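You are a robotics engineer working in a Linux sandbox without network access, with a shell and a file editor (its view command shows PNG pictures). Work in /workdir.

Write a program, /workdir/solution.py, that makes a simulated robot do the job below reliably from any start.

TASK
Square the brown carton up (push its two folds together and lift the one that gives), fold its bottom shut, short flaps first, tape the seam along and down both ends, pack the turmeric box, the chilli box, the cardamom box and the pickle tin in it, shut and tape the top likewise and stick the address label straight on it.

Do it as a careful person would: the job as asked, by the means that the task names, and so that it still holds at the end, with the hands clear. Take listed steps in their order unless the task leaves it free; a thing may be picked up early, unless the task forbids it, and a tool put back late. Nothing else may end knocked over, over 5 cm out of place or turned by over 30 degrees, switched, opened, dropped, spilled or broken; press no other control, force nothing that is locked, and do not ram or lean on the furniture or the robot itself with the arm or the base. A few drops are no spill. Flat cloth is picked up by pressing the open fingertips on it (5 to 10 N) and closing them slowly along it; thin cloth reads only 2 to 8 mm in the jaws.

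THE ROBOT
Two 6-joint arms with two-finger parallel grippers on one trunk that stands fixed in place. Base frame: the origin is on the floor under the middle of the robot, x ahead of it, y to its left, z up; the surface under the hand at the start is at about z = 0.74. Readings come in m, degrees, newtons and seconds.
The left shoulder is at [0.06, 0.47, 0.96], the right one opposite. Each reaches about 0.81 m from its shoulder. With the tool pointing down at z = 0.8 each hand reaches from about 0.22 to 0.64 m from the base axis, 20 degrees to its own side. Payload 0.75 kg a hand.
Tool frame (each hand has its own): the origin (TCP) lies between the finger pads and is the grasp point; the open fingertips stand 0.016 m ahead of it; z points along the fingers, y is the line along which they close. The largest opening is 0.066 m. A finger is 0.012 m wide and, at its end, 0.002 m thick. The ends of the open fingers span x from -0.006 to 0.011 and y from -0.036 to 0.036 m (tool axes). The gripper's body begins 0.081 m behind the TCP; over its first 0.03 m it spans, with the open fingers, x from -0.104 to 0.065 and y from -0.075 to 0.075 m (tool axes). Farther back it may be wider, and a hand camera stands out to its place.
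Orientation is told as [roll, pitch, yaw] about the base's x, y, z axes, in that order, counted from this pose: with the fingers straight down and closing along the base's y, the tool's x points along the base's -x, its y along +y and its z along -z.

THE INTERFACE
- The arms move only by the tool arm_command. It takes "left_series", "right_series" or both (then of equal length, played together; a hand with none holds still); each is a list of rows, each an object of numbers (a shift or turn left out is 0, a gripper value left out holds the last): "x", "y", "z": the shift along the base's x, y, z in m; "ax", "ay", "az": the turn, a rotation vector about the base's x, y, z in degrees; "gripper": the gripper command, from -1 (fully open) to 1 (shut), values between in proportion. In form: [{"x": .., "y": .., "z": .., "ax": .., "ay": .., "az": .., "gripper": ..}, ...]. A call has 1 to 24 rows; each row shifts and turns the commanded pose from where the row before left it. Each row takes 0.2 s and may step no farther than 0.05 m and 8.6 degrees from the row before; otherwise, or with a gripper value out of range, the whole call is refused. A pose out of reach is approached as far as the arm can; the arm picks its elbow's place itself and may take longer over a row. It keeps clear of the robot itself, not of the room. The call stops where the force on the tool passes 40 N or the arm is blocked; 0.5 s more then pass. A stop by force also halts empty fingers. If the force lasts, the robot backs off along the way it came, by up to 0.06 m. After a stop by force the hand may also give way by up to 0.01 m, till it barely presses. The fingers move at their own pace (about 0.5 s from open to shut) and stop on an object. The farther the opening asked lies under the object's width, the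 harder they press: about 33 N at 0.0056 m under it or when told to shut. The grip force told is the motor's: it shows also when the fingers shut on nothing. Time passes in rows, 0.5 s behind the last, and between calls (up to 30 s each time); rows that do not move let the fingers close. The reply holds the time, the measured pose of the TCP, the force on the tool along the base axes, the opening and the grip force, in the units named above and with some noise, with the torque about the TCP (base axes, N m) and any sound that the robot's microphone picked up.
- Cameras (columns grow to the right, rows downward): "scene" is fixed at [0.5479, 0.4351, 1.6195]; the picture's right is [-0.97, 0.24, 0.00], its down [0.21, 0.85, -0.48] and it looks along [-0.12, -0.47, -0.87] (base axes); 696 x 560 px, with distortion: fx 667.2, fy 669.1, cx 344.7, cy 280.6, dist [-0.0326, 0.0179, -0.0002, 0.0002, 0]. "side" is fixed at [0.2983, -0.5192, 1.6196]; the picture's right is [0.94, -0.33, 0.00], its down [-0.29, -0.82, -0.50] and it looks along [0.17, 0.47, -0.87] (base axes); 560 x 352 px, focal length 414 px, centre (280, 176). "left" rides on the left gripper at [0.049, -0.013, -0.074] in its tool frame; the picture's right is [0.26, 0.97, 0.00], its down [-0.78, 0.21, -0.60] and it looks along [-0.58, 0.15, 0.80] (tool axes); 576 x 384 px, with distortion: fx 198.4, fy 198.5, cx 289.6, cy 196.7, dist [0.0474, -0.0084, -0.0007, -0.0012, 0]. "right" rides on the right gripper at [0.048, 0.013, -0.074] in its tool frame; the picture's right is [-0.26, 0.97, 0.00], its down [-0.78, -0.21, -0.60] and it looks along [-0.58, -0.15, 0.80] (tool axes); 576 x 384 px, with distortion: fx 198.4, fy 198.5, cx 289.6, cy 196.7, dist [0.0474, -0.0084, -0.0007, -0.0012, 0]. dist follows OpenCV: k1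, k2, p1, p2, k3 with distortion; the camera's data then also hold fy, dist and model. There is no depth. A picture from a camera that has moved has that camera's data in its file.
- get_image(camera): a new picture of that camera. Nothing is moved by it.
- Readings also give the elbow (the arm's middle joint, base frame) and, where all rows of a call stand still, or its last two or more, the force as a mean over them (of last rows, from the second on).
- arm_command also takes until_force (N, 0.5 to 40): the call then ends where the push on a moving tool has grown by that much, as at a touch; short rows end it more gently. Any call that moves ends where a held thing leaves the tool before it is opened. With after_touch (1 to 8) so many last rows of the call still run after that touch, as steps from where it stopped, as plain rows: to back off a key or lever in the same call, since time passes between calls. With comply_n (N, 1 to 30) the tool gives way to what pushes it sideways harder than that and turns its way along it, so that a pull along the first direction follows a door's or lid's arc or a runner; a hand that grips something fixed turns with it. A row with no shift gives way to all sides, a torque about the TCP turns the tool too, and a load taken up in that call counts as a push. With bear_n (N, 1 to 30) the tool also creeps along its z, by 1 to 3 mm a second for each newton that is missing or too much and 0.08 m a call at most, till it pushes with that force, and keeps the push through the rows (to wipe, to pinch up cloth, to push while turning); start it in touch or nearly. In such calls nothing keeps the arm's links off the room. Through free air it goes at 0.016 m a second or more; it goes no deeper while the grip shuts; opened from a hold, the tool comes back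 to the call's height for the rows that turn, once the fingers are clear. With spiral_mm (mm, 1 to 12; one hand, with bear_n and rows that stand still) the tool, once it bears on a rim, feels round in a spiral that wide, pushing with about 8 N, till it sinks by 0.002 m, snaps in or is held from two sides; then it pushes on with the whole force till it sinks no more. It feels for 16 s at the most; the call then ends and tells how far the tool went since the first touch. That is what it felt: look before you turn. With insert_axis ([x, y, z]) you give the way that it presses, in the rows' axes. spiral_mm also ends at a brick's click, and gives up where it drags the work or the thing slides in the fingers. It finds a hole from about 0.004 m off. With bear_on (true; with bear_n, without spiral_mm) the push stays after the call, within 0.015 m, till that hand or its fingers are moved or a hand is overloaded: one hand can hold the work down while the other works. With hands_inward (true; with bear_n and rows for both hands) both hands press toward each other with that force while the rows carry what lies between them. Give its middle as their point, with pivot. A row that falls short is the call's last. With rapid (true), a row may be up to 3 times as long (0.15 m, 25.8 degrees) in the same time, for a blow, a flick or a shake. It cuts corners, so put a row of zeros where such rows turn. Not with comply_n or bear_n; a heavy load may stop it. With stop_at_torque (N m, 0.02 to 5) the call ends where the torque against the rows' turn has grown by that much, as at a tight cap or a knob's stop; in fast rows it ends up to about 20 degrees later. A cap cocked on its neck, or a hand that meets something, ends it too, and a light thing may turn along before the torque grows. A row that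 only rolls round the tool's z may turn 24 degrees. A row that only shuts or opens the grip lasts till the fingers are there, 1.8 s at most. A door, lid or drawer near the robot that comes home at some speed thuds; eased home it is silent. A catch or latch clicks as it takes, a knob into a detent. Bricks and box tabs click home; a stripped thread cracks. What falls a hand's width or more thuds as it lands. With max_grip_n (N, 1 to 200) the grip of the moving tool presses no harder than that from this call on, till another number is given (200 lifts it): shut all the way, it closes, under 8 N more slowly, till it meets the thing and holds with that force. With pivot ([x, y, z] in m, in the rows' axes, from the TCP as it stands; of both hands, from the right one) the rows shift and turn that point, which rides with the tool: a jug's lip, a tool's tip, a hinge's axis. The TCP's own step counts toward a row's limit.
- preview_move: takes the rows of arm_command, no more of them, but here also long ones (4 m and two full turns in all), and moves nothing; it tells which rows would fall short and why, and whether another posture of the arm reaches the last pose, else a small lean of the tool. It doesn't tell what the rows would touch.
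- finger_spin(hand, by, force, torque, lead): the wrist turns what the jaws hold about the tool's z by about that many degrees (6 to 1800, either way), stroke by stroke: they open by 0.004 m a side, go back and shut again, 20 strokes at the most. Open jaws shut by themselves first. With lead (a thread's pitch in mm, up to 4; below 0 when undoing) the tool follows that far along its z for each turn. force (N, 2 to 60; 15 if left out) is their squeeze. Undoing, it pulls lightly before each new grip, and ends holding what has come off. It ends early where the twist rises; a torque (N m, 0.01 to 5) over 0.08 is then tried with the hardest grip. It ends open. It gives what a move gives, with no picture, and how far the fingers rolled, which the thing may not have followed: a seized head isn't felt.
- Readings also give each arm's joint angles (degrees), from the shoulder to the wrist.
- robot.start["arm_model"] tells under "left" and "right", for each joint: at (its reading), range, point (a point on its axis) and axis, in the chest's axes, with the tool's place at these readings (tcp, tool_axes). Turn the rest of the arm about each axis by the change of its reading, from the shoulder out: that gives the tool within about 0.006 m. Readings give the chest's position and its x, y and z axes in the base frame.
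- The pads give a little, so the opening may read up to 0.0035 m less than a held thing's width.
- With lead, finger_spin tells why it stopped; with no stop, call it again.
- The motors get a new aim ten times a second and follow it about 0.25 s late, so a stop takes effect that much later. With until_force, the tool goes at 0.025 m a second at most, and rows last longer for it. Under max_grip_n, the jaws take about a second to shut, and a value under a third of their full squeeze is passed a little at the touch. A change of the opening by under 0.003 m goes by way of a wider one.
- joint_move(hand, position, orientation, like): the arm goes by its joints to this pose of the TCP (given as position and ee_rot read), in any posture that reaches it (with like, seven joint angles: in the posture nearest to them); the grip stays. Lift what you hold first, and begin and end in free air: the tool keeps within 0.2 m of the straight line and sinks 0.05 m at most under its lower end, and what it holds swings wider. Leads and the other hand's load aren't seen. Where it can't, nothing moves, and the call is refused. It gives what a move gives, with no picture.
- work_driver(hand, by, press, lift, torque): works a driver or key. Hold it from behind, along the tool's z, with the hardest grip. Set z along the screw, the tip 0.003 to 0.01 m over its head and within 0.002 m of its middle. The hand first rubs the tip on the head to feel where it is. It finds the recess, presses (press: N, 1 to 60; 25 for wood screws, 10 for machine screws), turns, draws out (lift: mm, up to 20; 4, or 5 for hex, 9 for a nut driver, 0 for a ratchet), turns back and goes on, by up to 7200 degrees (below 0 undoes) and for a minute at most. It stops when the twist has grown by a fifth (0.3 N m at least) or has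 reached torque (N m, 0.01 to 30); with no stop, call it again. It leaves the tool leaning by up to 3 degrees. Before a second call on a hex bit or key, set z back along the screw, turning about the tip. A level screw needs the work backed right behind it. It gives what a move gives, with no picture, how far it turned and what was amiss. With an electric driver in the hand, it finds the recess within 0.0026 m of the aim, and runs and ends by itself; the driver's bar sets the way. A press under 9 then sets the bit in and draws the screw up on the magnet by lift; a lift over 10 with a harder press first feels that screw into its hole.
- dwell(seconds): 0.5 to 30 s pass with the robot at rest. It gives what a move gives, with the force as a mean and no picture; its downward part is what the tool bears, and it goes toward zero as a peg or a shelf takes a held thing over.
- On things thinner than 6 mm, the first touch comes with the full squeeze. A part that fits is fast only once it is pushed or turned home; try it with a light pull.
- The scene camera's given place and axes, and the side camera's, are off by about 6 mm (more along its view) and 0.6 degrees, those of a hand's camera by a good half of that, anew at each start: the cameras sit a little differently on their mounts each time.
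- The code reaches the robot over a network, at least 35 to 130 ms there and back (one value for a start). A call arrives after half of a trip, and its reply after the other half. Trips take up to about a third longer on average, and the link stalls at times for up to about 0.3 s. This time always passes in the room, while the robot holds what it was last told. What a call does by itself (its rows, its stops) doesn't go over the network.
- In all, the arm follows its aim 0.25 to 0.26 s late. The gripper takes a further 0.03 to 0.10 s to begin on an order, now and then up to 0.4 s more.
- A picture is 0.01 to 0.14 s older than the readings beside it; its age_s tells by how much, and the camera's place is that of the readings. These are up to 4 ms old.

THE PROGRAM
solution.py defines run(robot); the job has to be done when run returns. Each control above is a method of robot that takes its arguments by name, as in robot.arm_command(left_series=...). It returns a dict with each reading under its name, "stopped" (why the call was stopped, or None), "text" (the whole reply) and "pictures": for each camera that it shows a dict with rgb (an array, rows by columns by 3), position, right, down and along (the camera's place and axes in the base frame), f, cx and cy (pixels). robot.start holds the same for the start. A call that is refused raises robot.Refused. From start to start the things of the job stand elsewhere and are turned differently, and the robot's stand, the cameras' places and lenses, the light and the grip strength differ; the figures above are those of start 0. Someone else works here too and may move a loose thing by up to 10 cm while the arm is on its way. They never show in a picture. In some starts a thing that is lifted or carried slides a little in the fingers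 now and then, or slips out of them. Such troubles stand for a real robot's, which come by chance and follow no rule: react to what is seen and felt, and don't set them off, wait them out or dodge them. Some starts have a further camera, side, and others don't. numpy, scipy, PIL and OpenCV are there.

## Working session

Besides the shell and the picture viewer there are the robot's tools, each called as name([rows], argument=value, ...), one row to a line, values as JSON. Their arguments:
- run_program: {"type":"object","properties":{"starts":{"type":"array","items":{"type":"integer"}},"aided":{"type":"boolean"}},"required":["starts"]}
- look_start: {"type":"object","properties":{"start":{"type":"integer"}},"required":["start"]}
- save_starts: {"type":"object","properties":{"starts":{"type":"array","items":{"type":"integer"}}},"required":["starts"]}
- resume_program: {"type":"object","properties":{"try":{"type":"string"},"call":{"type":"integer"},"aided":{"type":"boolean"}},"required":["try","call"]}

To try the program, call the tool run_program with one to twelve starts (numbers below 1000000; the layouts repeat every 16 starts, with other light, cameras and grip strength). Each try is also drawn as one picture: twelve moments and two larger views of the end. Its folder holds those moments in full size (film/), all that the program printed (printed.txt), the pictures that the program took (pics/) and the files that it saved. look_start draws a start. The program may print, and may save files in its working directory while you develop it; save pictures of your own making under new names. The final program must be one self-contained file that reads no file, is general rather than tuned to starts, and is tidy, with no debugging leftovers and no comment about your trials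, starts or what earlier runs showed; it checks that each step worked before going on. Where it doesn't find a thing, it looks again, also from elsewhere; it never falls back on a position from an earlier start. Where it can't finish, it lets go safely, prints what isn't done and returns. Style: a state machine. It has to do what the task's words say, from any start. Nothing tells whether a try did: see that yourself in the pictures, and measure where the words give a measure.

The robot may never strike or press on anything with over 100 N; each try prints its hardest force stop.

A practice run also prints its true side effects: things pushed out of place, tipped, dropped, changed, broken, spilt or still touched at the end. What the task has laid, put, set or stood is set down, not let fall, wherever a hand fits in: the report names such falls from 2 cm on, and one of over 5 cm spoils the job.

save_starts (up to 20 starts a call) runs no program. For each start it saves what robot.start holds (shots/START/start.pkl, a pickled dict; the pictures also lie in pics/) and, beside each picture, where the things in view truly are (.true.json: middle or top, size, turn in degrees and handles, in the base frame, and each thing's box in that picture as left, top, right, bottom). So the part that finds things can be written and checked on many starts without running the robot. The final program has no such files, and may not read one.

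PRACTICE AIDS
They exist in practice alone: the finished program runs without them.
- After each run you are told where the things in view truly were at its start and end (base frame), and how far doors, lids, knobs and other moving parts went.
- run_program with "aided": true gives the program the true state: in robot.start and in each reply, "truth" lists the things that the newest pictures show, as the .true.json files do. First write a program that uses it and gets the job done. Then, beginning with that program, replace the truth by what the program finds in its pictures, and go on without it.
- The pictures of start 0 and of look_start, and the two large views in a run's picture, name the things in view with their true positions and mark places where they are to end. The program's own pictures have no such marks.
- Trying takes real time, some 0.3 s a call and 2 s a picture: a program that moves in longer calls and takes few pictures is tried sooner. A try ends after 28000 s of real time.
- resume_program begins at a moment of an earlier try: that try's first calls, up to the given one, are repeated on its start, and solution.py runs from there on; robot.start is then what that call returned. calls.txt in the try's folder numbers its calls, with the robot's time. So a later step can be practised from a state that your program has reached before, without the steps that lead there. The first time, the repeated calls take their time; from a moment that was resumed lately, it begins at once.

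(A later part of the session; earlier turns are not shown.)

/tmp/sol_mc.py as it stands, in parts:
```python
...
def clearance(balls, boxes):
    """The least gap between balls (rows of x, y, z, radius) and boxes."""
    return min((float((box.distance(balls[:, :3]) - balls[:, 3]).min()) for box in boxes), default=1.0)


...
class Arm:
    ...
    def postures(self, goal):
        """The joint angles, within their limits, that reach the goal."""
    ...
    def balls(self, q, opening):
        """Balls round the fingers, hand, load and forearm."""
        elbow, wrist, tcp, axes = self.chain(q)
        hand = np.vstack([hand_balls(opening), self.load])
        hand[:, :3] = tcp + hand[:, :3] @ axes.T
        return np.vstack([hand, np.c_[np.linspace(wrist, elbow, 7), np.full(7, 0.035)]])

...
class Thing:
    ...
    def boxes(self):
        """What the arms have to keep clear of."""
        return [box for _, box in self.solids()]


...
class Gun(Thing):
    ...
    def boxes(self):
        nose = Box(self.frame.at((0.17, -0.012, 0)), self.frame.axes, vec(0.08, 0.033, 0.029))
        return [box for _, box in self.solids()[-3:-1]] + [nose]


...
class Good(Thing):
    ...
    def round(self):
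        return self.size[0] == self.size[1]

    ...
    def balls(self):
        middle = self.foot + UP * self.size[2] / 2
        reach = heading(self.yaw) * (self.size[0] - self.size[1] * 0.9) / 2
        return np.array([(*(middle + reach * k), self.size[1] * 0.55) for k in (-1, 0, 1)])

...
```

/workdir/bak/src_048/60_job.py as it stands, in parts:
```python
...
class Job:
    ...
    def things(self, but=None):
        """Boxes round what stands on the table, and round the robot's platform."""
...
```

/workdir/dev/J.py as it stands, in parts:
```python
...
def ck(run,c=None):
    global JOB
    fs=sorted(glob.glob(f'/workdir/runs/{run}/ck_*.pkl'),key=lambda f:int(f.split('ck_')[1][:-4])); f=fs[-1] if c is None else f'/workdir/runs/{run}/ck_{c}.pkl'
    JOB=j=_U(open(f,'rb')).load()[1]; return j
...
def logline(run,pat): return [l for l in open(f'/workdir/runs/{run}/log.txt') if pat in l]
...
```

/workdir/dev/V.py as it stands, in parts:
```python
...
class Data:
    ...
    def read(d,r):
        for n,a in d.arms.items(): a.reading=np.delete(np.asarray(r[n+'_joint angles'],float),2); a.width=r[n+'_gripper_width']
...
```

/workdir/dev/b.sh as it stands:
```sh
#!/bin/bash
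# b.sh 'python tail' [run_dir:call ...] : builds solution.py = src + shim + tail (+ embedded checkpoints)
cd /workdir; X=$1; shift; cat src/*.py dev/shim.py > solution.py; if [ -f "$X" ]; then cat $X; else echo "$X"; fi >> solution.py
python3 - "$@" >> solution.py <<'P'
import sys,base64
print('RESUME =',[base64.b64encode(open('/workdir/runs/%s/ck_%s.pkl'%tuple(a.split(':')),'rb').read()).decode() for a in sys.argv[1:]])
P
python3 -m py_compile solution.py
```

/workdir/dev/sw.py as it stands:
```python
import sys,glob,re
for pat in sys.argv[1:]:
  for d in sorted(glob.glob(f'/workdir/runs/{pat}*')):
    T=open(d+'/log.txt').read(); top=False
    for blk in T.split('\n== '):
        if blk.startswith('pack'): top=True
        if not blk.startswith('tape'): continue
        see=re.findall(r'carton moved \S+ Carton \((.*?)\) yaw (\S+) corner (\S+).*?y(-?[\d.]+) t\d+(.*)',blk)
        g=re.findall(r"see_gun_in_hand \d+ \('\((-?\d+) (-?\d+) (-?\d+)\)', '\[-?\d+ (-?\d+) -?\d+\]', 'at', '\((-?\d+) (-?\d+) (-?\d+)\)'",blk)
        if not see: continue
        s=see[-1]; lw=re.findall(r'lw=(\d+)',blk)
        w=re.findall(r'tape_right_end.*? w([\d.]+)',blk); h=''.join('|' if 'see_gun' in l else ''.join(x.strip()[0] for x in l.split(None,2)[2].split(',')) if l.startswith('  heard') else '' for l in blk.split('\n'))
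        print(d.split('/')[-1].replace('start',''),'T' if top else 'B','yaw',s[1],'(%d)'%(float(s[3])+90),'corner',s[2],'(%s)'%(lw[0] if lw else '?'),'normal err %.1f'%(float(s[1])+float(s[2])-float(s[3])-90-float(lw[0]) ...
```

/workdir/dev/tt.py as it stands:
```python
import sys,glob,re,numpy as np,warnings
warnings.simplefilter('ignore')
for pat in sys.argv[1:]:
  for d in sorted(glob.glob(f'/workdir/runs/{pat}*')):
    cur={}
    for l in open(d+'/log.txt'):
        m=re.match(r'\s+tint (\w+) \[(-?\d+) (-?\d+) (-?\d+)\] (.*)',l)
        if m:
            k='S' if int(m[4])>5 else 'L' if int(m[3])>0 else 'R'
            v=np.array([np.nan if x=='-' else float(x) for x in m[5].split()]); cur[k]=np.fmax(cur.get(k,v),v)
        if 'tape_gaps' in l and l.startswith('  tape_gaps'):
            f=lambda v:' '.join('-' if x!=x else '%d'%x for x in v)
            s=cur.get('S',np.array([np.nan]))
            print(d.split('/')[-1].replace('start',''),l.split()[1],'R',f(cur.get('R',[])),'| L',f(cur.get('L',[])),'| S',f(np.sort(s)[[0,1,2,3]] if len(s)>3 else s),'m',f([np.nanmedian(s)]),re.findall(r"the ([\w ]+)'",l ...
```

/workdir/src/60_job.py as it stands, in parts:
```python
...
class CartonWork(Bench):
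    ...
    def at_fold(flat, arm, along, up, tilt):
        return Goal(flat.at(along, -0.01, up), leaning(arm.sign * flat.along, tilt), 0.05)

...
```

```bash
cd /workdir; dev/b.sh /tmp/std.txt >/dev/null; cat dev/V.py | head -60; cat > /tmp/a.py <<'E'
exec(open('/workdir/dev/J.py').read())
import re
for r in sorted(glob.glob('/workdir/runs/0[67][248]_*')):
    run=r.split('/')[-1]
    L=logline(run,'== square_up')
    if not L: continue
    c=int(L[0].split()[3])
    try: j=ck(run,c)
    except Exception as e: print(run,e); continue
    m=[l for l in logline(run,'open_flat') if l.strip().startswith('m')]
    if len(m)<4: continue
    T=re.findall(r'T(-?[\d.]+)',m[3])[0]
    a=j.left; flat=j.carton
    g=j.at_fold(flat,a,.242,.014,50)
    q=[q for q in a.postures(g) if q[4]>0]
    if not q: continue
    B=a.balls(q[0],.05); out=[]
    for n,t in j.things.items():
        if n=='carton': continue
        d=[clearance(b[None],t.boxes()) for b in B]
        out.append((round(min(d)*1000),n,int(np.argmin(d))))
    f=j.things['feeder']
    print(run,T,sorted(out)[:2],np.round(g.place*1000),'feeder',np.round(f.foot*1000)[:2],round(f.yaw))
E
python3 /tmp/a.py
```

```text
exec(open('/workdir/dev/S.py').read())
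def start_of(s): return pickle.load(open(f'/workdir/shots/{s}/start.pkl','rb'))
def truth_of(s):
    T={}
    for ss in (s,s%16,s%16+16):
        for f in glob.glob(f'/workdir/shots/{ss}/pics/*.true.json'):
            for t in json.load(open(f))['things']: T.setdefault(t['name'],t)
    return T
PAL={'table':(90,90,90),'dark':(0,0,0),'steel':(0,200,200),'card':(170,120,60),'tape':(255,130,0),'red':(255,0,0),'yellow':(255,255,0),'green':(0,255,0),'blue':(0,0,255)}
def classes(v,kinds=('table','steel','dark','card','tape','red','yellow','green','blue')):
    o=np.full(v.rgb.shape,200.,np.float32)
    for k in kinds: a=v.likeness(k,v.rgb)[...,None]; o=o*(1-a)+a*vec(*PAL[k])
    return o
def tile(ims,cols,out='/workdir/v/a.png',sc=1):
    ims=[cv2.resize(np.float32(i),None,fx=sc,fy=sc,interpolation=cv2.INTER_AREA) for i in ims]; H=max(i.shape[0] for i in ims);W=max(i.shape[1] for i in ims); M=np.zeros(((len(ims)+cols-1)//cols*H,cols*W,3),np.uint8)
    for k,i in enumerate(ims): M[k//cols*H:k//cols*H+i.shape[0],k%cols*W:k%cols*W+i.shape[1]]=np.clip(i,0,255)
    cv2.imwrite(out,M[:,:,::-1]); print(M.shape)
def draw(v,solids,reach=.004,sc=2,crop=None):
    im=np.uint8(255*(np.clip(cv2.resize(v.rgb,None,fx=sc,fy=sc,interpolation=cv2.INTER_CUBIC),0,255)/255)**.8).copy(); P=v.project(v.outline(solids)[2])
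    for p in P: cv2.circle(im,tuple(np.int32((p+.5)*sc)),1,(0,0,255),-1)
    for p in v.find_edges(solids,reach).pixels: cv2.circle(im,tuple(np.int32((p+.5)*sc)),1,(255,0,255),-1)
    if crop and len(P):
        c=(P.min(0)+P.max(0))/2*sc; h=max(np.ptp(P,axis=0).max()*sc/2+15*sc,30); im=cv2.resize(cv2.getRectSubPix(im,(int(2*h),int(2*h)),tuple(map(float,c))),(crop,crop),interpolation=cv2.INTER_AREA)
    elif crop: im=cv2.resize(im,(crop,crop),interpolation=cv2.INTER_AREA)
    return im
def true_things(s):
    T=truth_of(s); o={}
    t=T.get('brown carton')
    if t: c=vec(*t['centre']); yaw=t['yaw']+90; b=c-heading(yaw+90)*.12
    else: t=T['brown carton left wall']; yaw=wrap(bearing(vec(*t['centre'])-T['brown carton back wall']['centre'])-90); b=vec(*t['centre'])-heading(yaw+90)*.155
    o['flat']=Flat(b[0],b[1],yaw,.74)
    for n in GOODS: t=T[n]; o[n]=Good(*t['centre'][:2],t['yaw'],.74,n)
    t=T['address label']; o['feeder']=Feeder(*t['centre'][:2],t['yaw']+90,.74)
    return o
def shots(run):
    f=open(glob.glob(f'/workdir/runs/{run}')[0]+'/shots.pkl','rb'); o=[]
    while True:
        try: s=_U(f).load()
        except Exception: return o
        s['pic']['rgb']=cv2.imdecode(s['pic']['rgb'],1); o.append(s)
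class Data:
    """views of a recorded run"""
    def __init__(d,run):
        d.S=shots(run); d.start=s=int(run.split('start')[1]); d.T={}; f=glob.glob(f'/workdir/runs/{run}/start.pkl')
        class R: start=start_of(0)
        d.body=Body(R,None); d.eyes=Eyes(d.body); d.arms={a.name:a for a in d.body.arms}; d.cams=d.eyes.cameras; d.first=[]; d.views=[]
        for s in d.S:
            d.read(s['read']); v=View(d.cams[s['camera']],s['pic']); v.truth={t['name']:t for t in s['truth'] or []}; v.call=s['call']; v.read=s['read']; d.views.append(v); d.T.update(v.truth)
    def read(d,r):
        for n,a in d.arms.items(): a.reading=np.delete(np.asarray(r[n+'_joint angles'],float),2); a.width=r[n+'_gripper_width']
def crop(v,p,r,n=160):
    c=v.project(np.array([p]))[0]; h=r*v.focal[0]/max((p-v.place)@v.axes[:,2],.02)
    if not v.holds(c,0) or (p-v.place)@v.axes[:,2]<.02: return None
    return cv2.resize(cv2.getRectSubPix(np.uint8(v.rgb),(int(2*h)+1,)*2,tuple(map(float,c))),(n,n),interpolation=cv2.INTER_CUBIC)
def calibrated(run):
    d=Data(run); O,C,W=pickle.load(open('/workdir/dev/cal.pkl','rb'))[d.start]
    for n in O: d.arms[n].offset=O[n]
    for n in C: d.cams[n].seat=C[n]; d.cams[n].white=W[n]
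    for v in d.views+d.first: v.locate()
    return d
064_start16 0.24 [(24, 'feeder', 8), (29, 'turmeric box', 17)] [422.  39. 754.] feeder [577. 164.] 0
064_start17 0.32 [(18, 'chilli box', 20), (29, 'pickle tin', 21)] [400. -40. 753.] feeder [578.  44.] 2
064_start18 0.44 [(15, 'cardamom box', 7), (40, 'chilli box', 21)] [423. -39. 754.] feeder [619.  68.] 0
064_start19 0.64 [(15, 'feeder', 20), (90, 'cardamom box', 18)] [443.  55. 755.] feeder [546. 223.] -2
064_start20 0.30 [(20, 'chilli box', 21), (25, 'cardamom box', 20)] [470.  22. 752.] feeder [658. 148.] 27
064_start21 0.34 [(14, 'cardamom box', 20), (36, 'chilli box', 21)] [415. -23. 754.] feeder [620.  61.] 0
064_start22 0.30 [(41, 'turmeric box', 8), (70, 'chilli box', 20)] [366.  65. 753.] feeder [597. 292.] 12
064_start23 0.21 [(22, 'chilli box', 21), (40, 'feeder', 8)] [441.  -6. 753.] feeder [581. 165.] -18
064_start24 0.37 [(2, 'turmeric box', 21), (49, 'chilli box', 21)] [363. -46. 756.] feeder [572.  23.] -11
064_start25 0.23 [(22, 'cardamom box', 20), (34, 'turmeric box', 21)] [364. -77. 754.] feeder [584.   1.] -2
064_start26 -0.09 [(61, 'cardamom box', 8), (66, 'turmeric box', 8)] [359. -49. 755.] feeder [621. 107.] -23
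064_start27 0.77 [(20, 'chilli box', 20), (25, 'turmeric box', 17)] [375.  42. 754.] feeder [560. 169.] 0
068_start28 0.28 [(47, 'chilli box', 21), (59, 'feeder', 8)] [369. -78. 751.] feeder [562.  13.] 0
068_start29 0.73 [(11, 'feeder', 8), (26, 'cardamom box', 21)] [459.  -9. 755.] feeder [587. 139.] 9
068_start30 0.17 [(45, 'chilli box', 21), (58, 'cardamom box', 8)] [386. -47. 755.] feeder [623.  57.] -29
068_start31 0.58 [(0, 'turmeric box', 7), (90, 'chilli box', 20)] [366.  -6. 754.] feeder [589. 256.] -3
068_start32 0.18 [(22, 'feeder', 8), (30, 'turmeric box', 17)] [424.  38. 754.] feeder [577. 164.] 0
068_start33 0.28 [(23, 'pickle tin', 21), (30, 'chilli box', 20)] [391. -41. 753.] feeder [578.  45.] 2
068_start34 0.23 [(28, 'chilli box', 21), (38, 'cardamom box', 7)] [400. -39. 753.] feeder [618.  67.] 0
068_start36 0.30 [(26, 'chilli box', 21), (35, 'cardamom box', 20)] [431.  -2. 752.] feeder [657. 147.] 27
068_start39 0.39 [(11, 'chilli box', 21), (39, 'feeder', 8)] [431.  -2. 753.] feeder [580. 165.] -18
068_start43 0.72 [(14, 'turmeric box', 17), (27, 'chilli box', 7)] [365.  42. 755.] feeder [561. 168.] 0
068_start56 -0.09 [(5, 'turmeric box', 21), (49, 'chilli box', 21)] [365. -46. 756.] feeder [572.  23.] -11
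068_start58 0.22 [(61, 'cardamom box', 8), (66, 'turmeric box', 8)] [359. -49. 755.] feeder [621. 106.] -23
072_start47 0.47 [(0, 'turmeric box', 7), (90, 'chilli box', 20)] [366.  -6. 754.] feeder [589. 256.] -4
072_start48 0.21 [(26, 'turmeric box', 17), (27, 'feeder', 8)] [419.  40. 754.] feeder [577. 164.] 0
072_start49 0.27 [(25, 'pickle tin', 21), (31, 'chilli box', 20)] [390. -44. 753.] feeder [578.  44.] 2
072_start50 0.24 [(26, 'chilli box', 21), (44, 'cardamom box', 7)] [396. -37. 754.] feeder [619.  69.] 0
072_start51 1.04 [(10, 'feeder', 8), (32, 'cardamom box', 21)] [428.  72. 755.] feeder [546. 222.] -2
072_start52 0.28 [(25, 'chilli box', 21), (31, 'cardamom box', 7)] [431.  -1. 753.] feeder [658. 147.] 27
072_start53 0.24 [(28, 'cardamom box', 20), (44, 'chilli box', 21)] [404. -41. 754.] feeder [620.  60.] -1
072_start54 0.26 [(31, 'turmeric box', 7), (46, 'chilli box', 20)] [385.  86. 754.] feeder [596. 292.] 12
072_start55 0.26 [(21, 'chilli box', 21), (27, 'pickle tin', 7)] [441.  -6. 753.] feeder [582. 164.] -18
072_start57 0.29 [(15, 'cardamom box', 20), (31, 'turmeric box', 21)] [365. -71. 754.] feeder [585.   2.] -2
072_start59 0.67 [(9, 'chilli box', 20), (35, 'turmeric box', 17)] [383.  41. 755.] feeder [560. 169.] 0
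072_start61 1.17 [(12, 'feeder', 8), (38, 'turmeric box', 21)] [460.  -9. 755.] feeder [588. 140.] 8
```

```bash
cd /workdir; sed -n 420,781p src/60_job.py
```

```text
# ---------------------------------------------------------------- the tape

class TapeWork(Bench):
    """Taking the tape gun, drawing it along the seam and putting it back."""
    PUSH, HARDER = 6.5, 8.5  # of the roller on the card: at first, and where the tape has not taken
    # Postures with its nose down; held any flatter, its weight turns it in the jaws.
    HANGING = vec(10, 6, 91, -88, 105, 97), vec(0, -15, 112, -78, -30, 78)
    # Its lean and skew on the left end, where the hand comes near the robot's platform; the flattest first.
    SLANTS = (92, 0), (86, 0), (86, 8), (80, 0), (80, 8), (76, 8), (72, 8), (66, 8), (54, 8)

    @staticmethod
    def wrist_for_gun(q):
        return q[4] > 0 and q[5] > 0

    def gun_grips(self, gun, droop=0.0):
        """Ways down to the gun's handle, and up again with its nose trailing on the table till it hangs."""
        first = gun.frame.at(gun.GRIP)
        last = vec(0.39, min(first[1], -0.55), first[2])
        for aside in range(0, 25, 4):
            yaw, path = gun.yaw + aside, []
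            for a in range(0, 73, 12):
                nose = heading(yaw + (bearing(last - self.right.shoulder) + 73 - yaw) * (a / 72) ** 1.5)
                tilt = a + 4 - droop * a / 72
                path.append(Goal(first + (last - first) * min(a / 48, 1) + UP * (0.197 * sin(a) - 0.02 * (1 - cos(a))),
                                 tool_axes(-nose * sin(tilt) - UP * cos(tilt), nose)))
            yield [Goal(first + UP * 0.07, path[0].axes, 0.05)] + path + [Goal(path[-1].place + UP * 0.06)]

    def seat_gun(self, gun, slip):
        self.jaws = gun.in_jaws(slip)
        self.right.hold(gun, gun.WEIGHT, [(*self.jaws.at(ball[:3]), ball[3]) for ball in gun.BALLS])

    def take_gun(self):
        body, arm, gun = self.body, self.right, self.things["gun"]
        if isinstance(gun, FallenGun):
            raise Trouble("the tape gun was not found")
        arm.point = NONE
        path = self.reach_one("gun", arm, partial(self.gun_grips, gun), fitting=self.wrist_for_gun)
        body.move(right=path[1], step=0.012)
        body.move(right=Goal(opening=0))
        if not 0.015 < arm.width < 0.03:
            raise Trouble("the tape gun is not in the jaws")
        self.gun_home = self.gun_home or replace(gun)
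        self.seat_gun(self.things.pop("gun"), np.zeros(6))
        arm.weight = gun.WEIGHT / 2
        body.move(right=path[2:], step=0.02)
        arm.weight = gun.WEIGHT
        for q in self.HANGING:
            body.swing(arm, q)

    def put_gun_back(self, droop=0.0):
        """Lay it down at its place; till the top is shut, no nearer than leaves the hand room for the flaps."""
        body, arm, place = self.body, self.right, replace(self.gun_home)
        if not self.carton.upright:
            place.y = min(place.y, -0.545)
        for q in self.HANGING[::-1] if arm.aim[4] < 0 else ():
            body.swing(arm, q)
        arm.point = NONE
        chosen = body.choose(arm, self.gun_grips(place, droop), "carton", self.wrist_for_gun)
        if not chosen:
            raise Trouble("the tape gun's place is out of reach")
        path, q = chosen
        body.swing(arm, plan_lines({arm: path}, {arm: q})[-1][arm][0])
        body.correct(arm)
        body.move(right=[goal.shifted(UP * 0.01) for goal in path[-2:0:-1]], step=0.015)
        arm.hold(None)
        self.things["gun"] = place
        body.move(right=path[1], step=0.004)
        body.move(right=Goal(opening=0.05))
        body.move(right=path[0], step=0.02)
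        arm.point = FINGERTIP

    def tip_fallen_gun(self):
        """Push it from its edge onto its side plate."""
        gun = self.things["gun"]

        def plan():
            hub = gun.frame.at(gun.BALLS[2, :3])
            for tilt in (0, 20):
                axes = leaning(heading(bearing(hub - self.right.shoulder)), tilt)
                yield [Goal(hub + gun.frame.axes[:, 2] * out + UP * up, axes, 0.002)
                       for out, up in ((0.06, 0.13), (0.06, 0.036), (-0.025, 0.036), (-0.025, 0.13))]
        self.body.move(right=self.reach_one("gun", self.right, plan)[1:], step=0.008)

    def pick_up_fallen_gun(self):
        """Take it by the handle's end, so that it swings nose down between the jaws, and lay it down at its place."""
        body, arm, gun, home = self.body, self.right, self.things["gun"], self.gun_home
        end, length, nose = vec(-0.03, 0, 0), 0.278, heading(home.yaw)
        high = vec(0.4, -0.55, home.table + length + 0.05)

        def lifting():
            for tilt, aside in product((0, 20, -20), (0, 12, -12)):
                first = gun.foot + gun.frame.axes @ end + UP * 0.023
                towards = heading(gun.yaw + gun.roll + aside)
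                yield [Goal(first + UP * 0.09, leaning(towards, tilt), 0.05), Goal(first), Goal(first + UP * 0.1),
                       Goal(high, leaning(towards, 0))]

        def laying(short):
            last = home.frame.at(end)
            return [Goal(last + nose * (length * (1 - cos(a)) - short * min(a / 30, 1)) + UP * (length * sin(a) + up),
                         leaning(nose, a * 0.55))
                    for a, up in [(74, 0.04)] + [(a, -0.003) for a in np.linspace(74, 0, 9)]] + [Goal(last + UP * 0.08)]
        arm.point = NONE
        path = self.reach_one("gun", arm, lifting, fitting=lambda q: q[4] > 0)
        body.move(right=path[1], step=0.012)
        body.move(right=Goal(opening=0))
        if not 0.015 < arm.width < 0.03:
            raise Trouble("the tape gun is not in the jaws")
        arm.hold(self.things.pop("gun"), gun.WEIGHT, (0, 0, 0.17, 0.06))
        body.move(right=path[2:], step=0.015)
        path = body.approach(arm, map(laying, (0, 0.04, 0.08, 0.12)), "gun", lambda q: q[4] > 0)
        body.move(right=path[1:-2], step=0.012)
        arm.hold(None)
        self.things["gun"] = FallenGun(*home.values, home.table)
        body.move(right=path[-2], step=0.006)
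        body.move(right=Goal(opening=0.05))
        body.move(right=path[-1], step=0.02)
        arm.point = FINGERTIP

    def see_gun_in_hand(self):
        """See how the gun sits in the jaws, and make its roller the hand's working point."""
        arm, hand = self.right, self.right.hand
        found = fit(lambda values: arm.held.solids(hand.carrying(Gun.in_jaws(values))), np.zeros(6),
                    (0.006, 0.001, 0.004, 1, 6, 1), self.eyes.look(*self.arms), (0.02, 0.015, 0.01, 0.005, 0.003))
        if found.support < 0.25 or arm.width < 0.015:
            raise Trouble("the tape gun does not sit in the jaws")
        self.seat_gun(arm.held, found.values)
        arm.point = self.jaws.at(Gun.ROLLER)

    def roller(self, along, up, lean, push_along=0.0, push_up=0.0, skew=0):
        """The gun with its roller in the seam's plane, flat to the card, and its handle leaning towards the left end."""
        c = self.carton
        nose = -UP * cos(lean) - c.along * sin(lean)
        axes = np.column_stack([nose, np.cross(-c.across, nose), -c.across])
        axes = about_z((c.corner - 90) * abs(sin(lean))) @ turn(c.along * skew) @ axes
        return Goal(c.at(along, 0, up), axes @ self.jaws.axes.T, None, c.along * push_along + UP * push_up)

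    def roll_up(self, push):
        """Up the right end and over its edge.

        Rolling wrenches the gun in the jaws unless it lies nearly flat. Where the table leaves no room for that, it dabs.
        """
        if self.carton.upright:
            steps = [(along, up, lean, force) for up, lean in ((-0.03, -64), (-0.019, -71), (-0.009, -77))
                     for along, force in ((-0.14, 0), (-0.136, push), (-0.14, 0))][:-1]
        else:
            steps = [(-0.136, -0.038, -84, push), (-0.136, -0.008, -84, push, 1)]
        steps = [(-0.16, *steps[0][1:3]), *steps, (-0.134, 0.01, -84, 4, 1), (-0.128, 0.03, -84)]
        return [self.roller(*step) for step in steps]

    def roll_down(self, push, first=0):
        """Over the left edge to a stand-off, onto that end, down it, and away over the blade; from its first-th step on."""
        def way(lean, skew):
            roller, skewed = self.roller, partial(self.roller, skew=skew)
            low = skewed(0.136, max(-0.016 - lean / 3100, -0.043), lean, -push, -1.5)
            return [roller(0.124, 0.018, 8, 2, -8), roller(0.14, 0.02, 14, 2), roller(0.162, 0.02, 25), roller(0.162, 0.002, 50),
                    skewed(0.149, -0.011, lean), skewed(0.136, -0.011, lean, -push, -1), low, low.pushing(NONE),
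                    roller(0.14, -0.038, 38), roller(0.16, -0.05, 14), roller(0.19, -0.055, 14), roller(0.195, 0.06, 20)]
        return self.right.first_possible([way(*slant)[first:] for slant in self.SLANTS], self.obstacles("carton"))

    def hold_beside_seam(self):
        """The left hand makes way for the gun and holds the carton down by its far flap, well inside its corner."""
        body, c = self.body, self.carton
        on = Goal(c.at(0.065, 0.063, 0.011))
        aside = self.left.first_possible(
            [Goal(c.at(0.08, 0, 0.03)), Goal(c.at(0.09, 0.067, 0.035), leaning(-heading(c.yaw + slant), 63), 0.01),
             on.shifted(UP * 0.009), on.pushing(-UP * 18), Goal(c.at(0.053, 0.063, 0))] for slant in range(46, 75, 2))
        body.move(left=aside[:2])
        body.correct(self.left)
        body.move(left=aside[2:4], step=0.01)

    def tape_right_end(self):
        body, push = self.body, self.PUSH
        self.reach_one("carton", self.right, lambda: [self.roll_up(push)])
        for _ in range(3):
            self.see_gun_in_hand()
            way, body.heard = self.roll_up(push), ""
            body.move(right=way[0], step=0.01)
            body.correct(self.right)
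            body.move(right=way[1:], step=0.005)
            if body.heard.endswith("rip"):
                return
            if not body.heard:
                push = self.HARDER
            body.move(right=self.right.by(-self.carton.along * 0.035))
        raise Trouble("the tape does not take on the right end")

    def land_roller(self, along):
        """Bring the roller down on the seam; gives how high it then rides over the rim."""
        self.body.move(right=self.roller(along, 0.03, 8), step=0.01)
        self.body.correct(self.right)
        self.body.move(right=[self.roller(along, 0.018, 8), self.roller(along + 0.003, 0.018, 8, 1, -9)], step=0.005)
        return self.right.now.place[2] - self.carton.rim

    def tape_seam(self, push):
        body, c, arm, roller = self.body, self.carton, self.right, self.roller
        body.move(right=[roller(-0.12, 0.034, 8), roller(-0.106, 0.032, 8)])
        self.see_gun_in_hand()
        top = self.land_roller(-0.106)
        if top < 0.006:
            raise Trouble("the roller slid off the edge")
        body.move(right=[roller(along, top, 7, 1, -4.5 - push) for along in (-0.1, -0.015)], step=0.008)
        self.see_gun_in_hand()
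        if abs((arm.now.place - c.foot) @ c.across) > 0.006:
            body.move(right=[arm.by(NONE), arm.by(UP * 0.012)], step=0.006)
            self.land_roller(-0.018)
        self.hold_beside_seam()
        body.move(right=[roller(along, top, 7, 1, -4.5 - push) for along in (-0.005, 0.1)], step=0.008)

    def tape_left_end(self, push):
        """Roll down it and cut; tells whether the tape has snapped before the cut."""
        body, left = self.body, self.left
        body.move(right=self.roll_down(push)[:4], step=0.006)
        self.see_gun_in_hand()
        way = self.roll_down(push, 3)
        body.move(right=way[:2], step=0.006)
        body.correct(self.right)
        body.move(left.goal.pushing(left.push + self.carton.along * 3), way[2], step=0.004)
        snapped = "snap" in body.heard
        body.move(right=way[3], step=0.005)
        body.move(right=way[4:], step=0.012)
        return snapped

    def draw_tape(self, push):
        """Lay one strip up the right end, along the seam and down the left end; tells whether it snapped on the way."""
        self.tape_right_end()
        self.body.heard = ""
        self.tape_seam(push)
        snapped = self.tape_left_end(push)
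        self.carton.flaps[:] = 90
        self.body.move(left=[self.left.by(NONE), self.left.by(UP * 0.02), self.left.back(0.1)])
        self.body.rest(self.left)
        return snapped

    def look_at_ends(self):
        c = self.carton
        for arm in self.arms:
            self.body.approach(arm, [[Goal(c.at(-arm.sign * 0.155, 0, 0.05 if c.flaps.max() > 20 else 0.125),
                                           leaning(arm.sign * c.along, tilt), WIDE)] for tilt in (28, 35, 42, 50)])
        views = self.eyes.look(*self.arms)
        if self.update("carton", views) is None:
            raise Trouble("the carton is not in sight")
        return views

    @staticmethod
    def tape_tint(views, start, end, outwards):
        """How far the tint of a face stands out from the card beside it, at places along a line; NaN where hidden."""
        line = np.linspace(start, end, 5 + int(norm(end - start) / 0.016))
        points = line[:, None] + np.outer((-0.045, -0.01, 0.01, 0.045), unit(np.cross(end - start, outwards)))
        return np.fmax.reduce([view.tint_step(points, outwards) for view in views])

    def tape_gaps(self):
        """Look at both ends and the seam; gives the places that show bare card where the tape belongs."""
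        views, c = self.look_at_ends(), self.carton
        top, end, left = c.STEP + c.BOARD / 2, (c.LENGTH + c.BOARD) / 2, heading(c.yaw + c.corner)
        places = {"the right end": (c.at(-end, 0, -0.028), c.at(-end, 0, -0.006), -left, 0.035),
                  "the left end": (c.at(end, 0, -0.028), c.at(end, 0, -0.006), left, 0.035),
                  "the seam": (c.at(-0.11, 0, top), c.at(0.11, 0, top), UP, 0.2)}
        gaps = []
        for name, (*line, least) in places.items():
            tint = self.tape_tint(views, *line)
            if np.sum(tint < np.fmax.reduce(tint / 3, initial=least)) > 1:
                gaps.append(name)
        c.flaps[:] = 90
        if gaps:
            self.recognise("carton", views)
        return gaps

    def taped_side(self):
        """Where the tape's ends show the shut bottom to be: 0 below, 90 ahead, 180 above and -90 behind."""
        views, c = self.look_at_ends(), self.carton

        def tint(side):
            spoke, left = heading(c.yaw + c.corner - 90) * sin(side) - UP * cos(side), heading(c.yaw + c.corner)
            middles = {sign: c.foot + UP * 0.092 + c.along * sign * (c.LENGTH + c.BOARD) / 2 for sign in (1, -1)}
            return sum(np.median(np.nan_to_num(self.tape_tint(views, middle + spoke * 0.06, middle + spoke * 0.08, sign * left)))
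                       for sign, middle in middles.items())
        return max((0, 90, 180, -90), key=lambda side: max(tint(side), 0.07))


# ---------------------------------------------------------------- the label

class LabelWork(Bench):
    """Taking the label from the feeder and sticking it on the near top flap."""

    @staticmethod
    def label_grip(middle, yaw, skew, side, back, up):
        """The fingers, nearly level, on the free end of a label that lies flat at `middle`."""
        return Goal(middle - heading(yaw) * (0.043 + back) + UP * up,
                    tool_axes(heading(yaw + skew) * cos(15) - UP * sin(15), heading(yaw + skew + 90 * side)))

    def label_spot(self, along=0.0):
        return self.carton.at(along, -0.041, Carton.STEP + Carton.BOARD / 2)

    def laying(self, hold):
        """The hand's way down with the label, and away from it."""
        return [self.label_grip(self.label_spot(), self.carton.yaw - 90, *hold, back, up) for back, up in
                ((-0.011, 0.08), (-0.011, 0.048), (-0.005, 0.03), (-0.002, 0.016), (0.038, 0.016), (0.07, 0.056))]

    def take_label(self):
        body, arm, feeder = self.body, self.left, self.things["feeder"]

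        def plan(hold):
            way = [self.label_grip(feeder.foot + UP * feeder.HEIGHT, feeder.yaw, *hold, back, up)
                   for back, up in ((0.035, 0), (0, 0), (0.015, 0.012), (0.04, 0.07))]
            return [[way[0]._replace(opening=0.03)] + way[1:]]
        holds = [(skew, side) for skew in (0, -20, 20, -35) for side in (1, -1)]
        rooms = [arm.room_along(plan(hold)[0], self.obstacles("feeder", "table"), 0)
                 if body.choose(arm, [self.laying(hold)], "carton") else -1 for hold in holds]
        hold = holds[np.argmax(np.minimum(rooms, 0.008))]
        towards = heading(bearing(feeder.foot - arm.shoulder))
        self.reach_one("feeder", arm, lambda: [[Goal(feeder.foot + UP * 0.17 - towards * back, leaning(towards, 35), WIDE)]
                                               for back in (0.04, 0.08)])
        path = body.approach(arm, plan(hold), "feeder")
        body.move(left=path[1], step=0.008)
        body.move(left=Goal(opening=0))
        body.move(left=path[2:], step=0.008)
        arm.hold("label", 0.0, (0, 0, 0.075, 0.04))
        self.grip = hold

    def see_label(self, root, yaw, droop, spread):
        """Fit the label's shift, droop and turn about a point near its free end."""
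        def build(values):
            axes = about_z(yaw + values[4]) @ about_y(values[3])
            return [("paper", Box(root + values[:3] + axes[:, 0] * 0.043, axes, Feeder.LABEL / 2))]
        return fit(build, (0, 0, 0, droop, 0), spread, self.eyes.look(self.right), (0.024, 0.014, 0.008, 0.004))

    def stick_label(self, hold):
        """Lay it down, hold it with the right hand while the left lets go, and press it on; gives how askew it is."""
        body, c = self.body, self.carton

        def dab(along):
            on = Goal(self.label_spot(along), leaning(c.along, 15), 0.05)
            return [on.shifted(UP * 0.015), on, on.pushing(-UP * 8)]
        watching = Goal(self.label_spot(-0.06) + UP * 0.16, leaning(c.along, 35), WIDE)
        body.approach(self.right, [[watching]])
        laying = self.reach_one("carton", self.left, lambda: [self.laying(hold)])
        seen = self.see_label(self.left.now.place, c.yaw - 90, 27, (0.005, 0.005, 0.003, 6, 8))
        if seen.support < 0.25:
            self.left.hold(None)
            raise Trouble("the label is not in the jaws")
        if seen.support > 0.4:
            laying = [Goal(goal.place - seen.values[:3] * vec(1, 1, 0), about_z(-seen.values[4]) @ goal.axes)
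                      for goal in laying]
        body.move(left=laying[:-2], step=0.005)
        body.approach(self.right, [[dab(-0.03)[0].shifted(UP * 0.03)] + dab(-0.03)])
        body.move(right=dab(-0.03), step=0.008)
        self.left.hold(None)
        body.move(left=Goal(opening=0.012))
        body.move(left=laying[-2], step=0.004)
        body.move(left=laying[-1])
        lifted = dab(-0.03)[0]
        for along in (-0.048, -0.012, 0.008, 0.028, 0.048):
            body.move(right=[lifted] + dab(along), step=0.01)
            lifted = dab(along)[0]
        body.move(right=[lifted, watching.shifted(-UP * 0.06)])
        body.rest(self.left)
        self.see("carton")
        seen = self.see_label(self.label_spot(0.043), c.yaw - 90, 0, (0.015, 0.015, 0.001, 1, 10))
        return abs(seen.values[4]) if seen.sure else None
```

```bash
cd /workdir; grep -H "taped_side" runs/072_*/log.txt | cut -c6-200; awk '/== turn/,0' runs/072_start54/log.txt | grep -v "^   [ma] " | cut -c1-220 | head -40
```

```text
072_start47/log.txt:  taped_side 329 0 cpu 1.2
072_start48/log.txt:  XX Trouble('the carton is not in sight') ['check_turn:2209', 'taped_side:2008', 'look_at_ends:1979']
072_start48/log.txt:  taped_side 332 90 cpu 1.1
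072_start48/log.txt:  taped_side 367 0 cpu 1.2
072_start49/log.txt:  taped_side 312 90 cpu 1.2
072_start49/log.txt:  taped_side 350 0 cpu 1.1
072_start50/log.txt:  XX Trouble('the carton is not in sight') ['check_turn:2209', 'taped_side:2008', 'look_at_ends:1979']
072_start50/log.txt:  XX Trouble('the carton is not in sight') ['check_turn:2209', 'taped_side:2008', 'look_at_ends:1979']
072_start50/log.txt:  XX Trouble('the carton is not in sight') ['check_turn:2209', 'taped_side:2008', 'look_at_ends:1979']
072_start50/log.txt:  XX Trouble('the carton is not in sight') ['check_turn:2209', 'taped_side:2008', 'look_at_ends:1979']
072_start50/log.txt:  XX Trouble('the carton is not in sight') ['check_turn:2209', 'taped_side:2008', 'look_at_ends:1979']
072_start52/log.txt:  taped_side 358 0 cpu 0.5
072_start53/log.txt:  taped_side 359 -90 cpu 1.5
072_start53/log.txt:  taped_side 396 0 cpu 1.6
072_start54/log.txt:  taped_side 330 0 cpu 1.4
072_start55/log.txt:  taped_side 384 0 cpu 0.5
072_start57/log.txt:  taped_side 304 180 cpu 1.7
072_start57/log.txt:  taped_side 357 0 cpu 1.3
072_start59/log.txt:  XX Trouble('the carton is not in sight') ['check_turn:2209', 'taped_side:2008', 'look_at_ends:1979']
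072_start59/log.txt:  XX Trouble('the carton is not in sight') ['check_turn:2209', 'taped_side:2008', 'look_at_ends:1979']
072_start59/log.txt:  XX Trouble('the carton is not in sight') ['check_turn:2209', 'taped_side:2008', 'look_at_ends:1979']
072_start59/log.txt:  XX Trouble('the carton is not in sight') ['check_turn:2209', 'taped_side:2008', 'look_at_ends:1979']
072_start59/log.txt:  taped_side 424 0 cpu 1.1
072_start61/log.txt:  taped_side 329 -90 cpu 1.5
072_start61/log.txt:  taped_side 367 0 cpu 1.5
== turn call 297 t 451.9 cpu 29
  see 310 carton moved 1.5 Carton (418 -191) yaw 27.1 corner 89.3 flaps [90 90 90 90] sup 0.68 n 414 doubt (3 4) cpu 1.0  | true (338 -232 876) y-63.0 t90 bbf=90 fbf=90 lbf=90 lw=88 rbf=94
  see 319 carton moved 12.6 Carton (428 -216) yaw 0.1 corner 88.0 flaps [0 0 0 -2] sup 0.51 n 263 doubt (4 4) cpu 0.9  | true (390 -219 742) y-90.0 t0 bbf=90 fbf=90 lbf=89 lw=88 rbf=92
== check_turn call 319 t 495.6 cpu 33
  see 330 carton moved 11.9 Carton (428 -209) yaw -2.0 corner 89.4 flaps [-1 0 2 0] sup 0.35 n 230 doubt (4 7) cpu 0.9  bbf=90 fbf=90 lbf=89 lw=88 rbf=92
    tint scene [0 10 0] 1 1 1 1 2 -
    tint right [0 -10 0] 1 0 2 1 1 1
    tint left [0 10 0] 0 0 0 0 1 0
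    tint scene [0 10 0] 1 1 0 1 0 0
    tint right [0 -10 0] 0 0 0 1 0 0
    tint left [0 10 0] 0 1 2 1 1 0
    tint scene [0 10 0] 2 1 - - - -
    tint right [0 -10 0] 1 1 1 3 - -
    tint side [0 -10 0] - - - - - 0
    tint scene [0 10 0] 48 48 - - - -
    tint right [0 -10 0] 6 5 3 3 1 2
  taped_side 330 0 cpu 1.4
== pack call 330 t 514.1 cpu 35
  see 338 turmeric box moved 4.0 Good (468 221) yaw 419.6 sup 0.89 n 149 doubt (3 4) cpu 0.0  | true (472 215 757) y59.0 t0
== pack call 348 t 541.6 cpu 36
  see 354 turmeric box moved 5.8 Good (381 59) yaw 58.1 sup 0.91 n 139 doubt (3 4) cpu 0.0  | true (384 54 757) y58.0 t0
  see 365 carton moved 8.7 Carton (431 -216) yaw -1.7 corner 89.5 flaps [0 0 0 -1] sup 0.50 n 175 doubt (5 9) cpu 0.9  | true (390 -219 742) y-90.0 t0 bbf=90 fbf=90 lbf=89 lw=88 rbf=92
== pack call 373 t 577.2 cpu 37
  see 380 chilli box moved 0.6 Good (401 305) yaw -77.0 sup 0.93 n 181 doubt (3 3) cpu 0.0  | true (406 300 757) y102.0 t0
== pack call 391 t 600.1 cpu 38
  see 398 chilli box moved 3.1 Good (403 58) yaw 416.3 sup 0.90 n 143 doubt (4 5) cpu 0.0  | true (406 53 757) y56.0 t0
  see 409 carton NOT SURE Carton (748 -797) yaw -89.1 corner 89.5 flaps [0 0 0 0] sup 0.40 n 24 doubt (87 16) cpu 0.9  | true (246 -239 732) y-90.0 t10 btf=13 lw=88
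  XX Trouble('the carton is not in sight') ['pack:2235', 'put_inside:1454', 'reach_one:1292', 'reach:1284', 'see:1269']
== recover call 409 t 622.4 cpu 39
  XX Trouble('the carton was not found') ['recover:2287']
== recover call 440 t 659.3 cpu 60
  XX Trouble('the carton was not found') ['recover:2287']
== recover call 462 t 698.1 cpu 80
  XX Trouble('the carton was not found') ['recover:2287']
== recover call 484 t 736.9 cpu 101
  XX Trouble('the carton was not found') ['recover:2287']
== recover call 506 t 775.9 cpu 121
== END call 506 t 775.9
```

```bash
cd /workdir; python3 dev/tt.py 072; python3 dev/sw.py 072 | cut -c1-220; cat runs/072_start53/printed.txt
```

```text
072_47 297 R 22 21 19 19 19 19 | L 41 47 49 53 53 57 | S 47 52 58 58 m 61 
072_47 658 R 23 25 26 25 24 25 | L 21 20 20 20 20 23 | S 58 59 60 60 m 61 
072_48 261 R 23 24 22 24 22 20 | L 40 39 42 52 57 9 | S 58 58 58 59 m 61 
072_48 677 R 36 31 33 35 31 31 | L 26 27 26 25 28 32 | S 55 57 57 59 m 61 
072_49 277 R 34 29 28 33 34 38 | L 38 39 41 43 51 50 | S 59 59 59 60 m 62 
072_49 678 R 34 34 35 39 38 32 | L 27 24 25 23 25 29 | S 39 57 57 58 m 61 
072_50 253 R 37 36 34 32 31 27 | L 9 5 7 7 7 13 | S 61 61 62 62 m 64 
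072_52 328 R 38 38 37 34 34 36 | L 5 8 8 6 5 8 | S 54 58 59 59 m 61 
072_52 689 R 37 37 38 39 44 43 | L 8 8 8 7 9 10 | S 32 59 59 59 m 62 
072_53 329 R 38 41 38 36 36 33 | L 30 34 31 32 32 31 | S 58 58 60 61 m 63 
072_53 715 R 38 32 35 38 41 41 | L 0 2 5 15 20 22 | S 46 53 57 58 m 61 ['left end']
072_53 810 R 35 35 37 36 37 36 | L 1 3 1 23 19 19 | S 43 50 58 61 m 62 ['left end']
072_53 910 R 36 35 36 36 39 42 | L 14 14 15 16 20 22 | S 59 60 61 61 m 62 
072_54 297 R 16 16 14 13 14 17 | L 25 23 22 23 20 23 | S 54 60 61 62 m 63 
072_55 350 R 31 32 32 33 32 33 | L 9 9 9 8 9 10 | S 51 58 58 60 m 61 
072_55 712 R 43 39 40 39 40 40 | L 8 9 8 10 9 11 | S 35 58 58 58 m 60 
072_57 271 R 42 40 40 32 33 35 | L 10 8 6 7 7 8 | S 56 56 59 60 m 62 
072_57 675 R 37 37 40 42 48 47 | L 14 15 13 18 16 18 | S 50 51 51 60 m 62 
072_59 247 R 20 22 22 20 20 19 | L 23 20 19 16 9 9 | S 55 57 57 59 m 62 
072_61 292 R 19 22 22 23 25 26 | L 30 37 40 37 37 37 | S 53 54 60 60 m 64 
072_61 707 R 31 33 35 35 33 32 | L 24 25 21 22 19 24 | S 38 60 61 61 m 63 
072_47 B yaw 25.4 (26) corner 89.3 (88) normal err 0.7 droop 0 -1 0 -1 1 | across 4 -3 3 -2 | w 21.9 21.9 ||rr|rrr|rrrr|rrs
072_47 T yaw 25.0 (25) corner 92.3 (88) normal err 4.3 droop 2 2 2 2 2 | across 2 -3 0 -2 | w 21.7 21.7 ||rrr|rr|rrrr|rrsrs
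072_48 B yaw 28.0 (29) corner 89.1 (87) normal err 1.1 droop 3 3 3 3 4 | across -1 4 0 -3 | w 21.5 21.5 ||rr|rrr|rrrr|rrs
072_48 T yaw 24.7 (26) corner 93.3 (87) normal err 5.0 droop 4 3 6 7 7 | across 3 -3 -3 -1 | w 21.8 21.8 ||rrr|rrr|rrrr|rrs
072_49 B yaw 26.7 (26) corner 90.1 (88) normal err 2.8 droop 0 1 1 2 4 | across -5 3 2 -7 | w 21.5 21.5 ||rr|rr|rrrr|rrs
072_49 T yaw 25.9 (26) corner 92.5 (88) normal err 4.4 droop 2 1 4 4 4 | across 2 -7 0 -1 | w 21.7 21.8 ||rrr|rr|rrrr|rrsrs
072_50 B yaw 28.6 (28) corner 88.4 (88) normal err 1.0 droop 3 1 1 2 3 | across 9 -2 0 -2 | w 21.8 21.8 ||rr|rr|rrrr|rrs
072_52 B yaw 29.0 (29) corner 89.0 (88) normal err 1.0 droop -1 0 0 -1 1 | across -1 1 1 -3 | w 21.8 21.8 ||rr|rr|rrrr|rrs
072_52 T yaw 25.1 (25) corner 93.0 (88) normal err 5.1 droop -1 0 1 1 2 | across -2 -3 1 1 | w 21.6 21.6 ||rrr|rr|rrrr|rsrs
072_53 B yaw 26.9 (28) corner 88.8 (87) normal err 0.7 droop 1 1 2 2 4 | across 1 1 -3 -3 | w 21.9 21.9 ||rr|rr|rrrr|rs
072_53 T yaw 26.1 (26) corner 94.8 (87) normal err 7.9 droop 2 2 2 3 4 | across 1 0 0 1 | w 20.4 20.5 ||rrr|rr|rrrrr|rs
072_53 T yaw 26.1 (26) corner 94.7 (87) normal err 7.8 droop 3 1 4 5 5 | across 3 -7 -5 1 | w 19.8 19.7 ||rrr|rr|rrrr|rs
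072_53 T yaw 28.1 (29) corner 93.4 (87) normal err 5.5 droop 5 3 10 11 11 | across 4 -22 -6 5 | w 21.5 21.8 ||rr|rrr|rrrrrr|rs
072_54 B yaw 26.3 (26) corner 89.3 (88) normal err 1.6 droop 3 3 4 4 5 | across 1 3 -3 -6 | w 21.7 21.7 ||rr|rr|rrrr|rrs
072_55 B yaw 25.1 (25) corner 90.0 (89) normal err 1.1 droop 0 1 2 2 3 | across 1 -3 -1 -2 | w 21.7 21.7 ||rr|rr|rrrr|rrs
072_55 T yaw 26.4 (27) corner 92.2 (88) normal err 3.6 droop -1 1 2 3 4 | across -5 -8 0 3 | w 21.8 21.8 ||rrr|rrr|rrr|rsrs
072_57 B yaw 28.4 (27) corner 91.8 (90) normal err 3.2 droop -1 0 0 1 1 | across -4 0 -1 -2 | w 21.7 21.7 ||rr|rrr|rrr|rs
072_57 T yaw 28.8 (28) corner 90.1 (90) normal err 0.9 droop -9 -14 -11 -11 -11 | across 7 -6 -1 -1 | w 20.6 20.2 ||rr|rrr|rrr|rs
072_59 B yaw 28.6 (29) corner 89.9 (89) normal err 0.5 droop 4 2 3 3 3 | across 1 -1 -3 2 | w 21.7 21.7 ||rr|rrr|rrrr|rrs
072_61 B yaw 29.8 (30) corner 88.8 (88) normal err 0.6 droop 0 -2 1 2 2 | across 0 -4 -3 -1 | w 21.8 21.8 ||rr|rr|rrrr|rs
072_61 T yaw 25.4 (25) corner 93.1 (88) normal err 5.5 droop -1 -4 0 1 -1 | across 0 -6 -6 5 | w 20.6 20.6 ||rrr|rr|rrrrrr|rs
forced away pickle tin left 0.085 0
Trouble in stand: the carton is not in sight.
forced topple -1
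No tape on the left end.
No tape on the left end.
The job is done.
```

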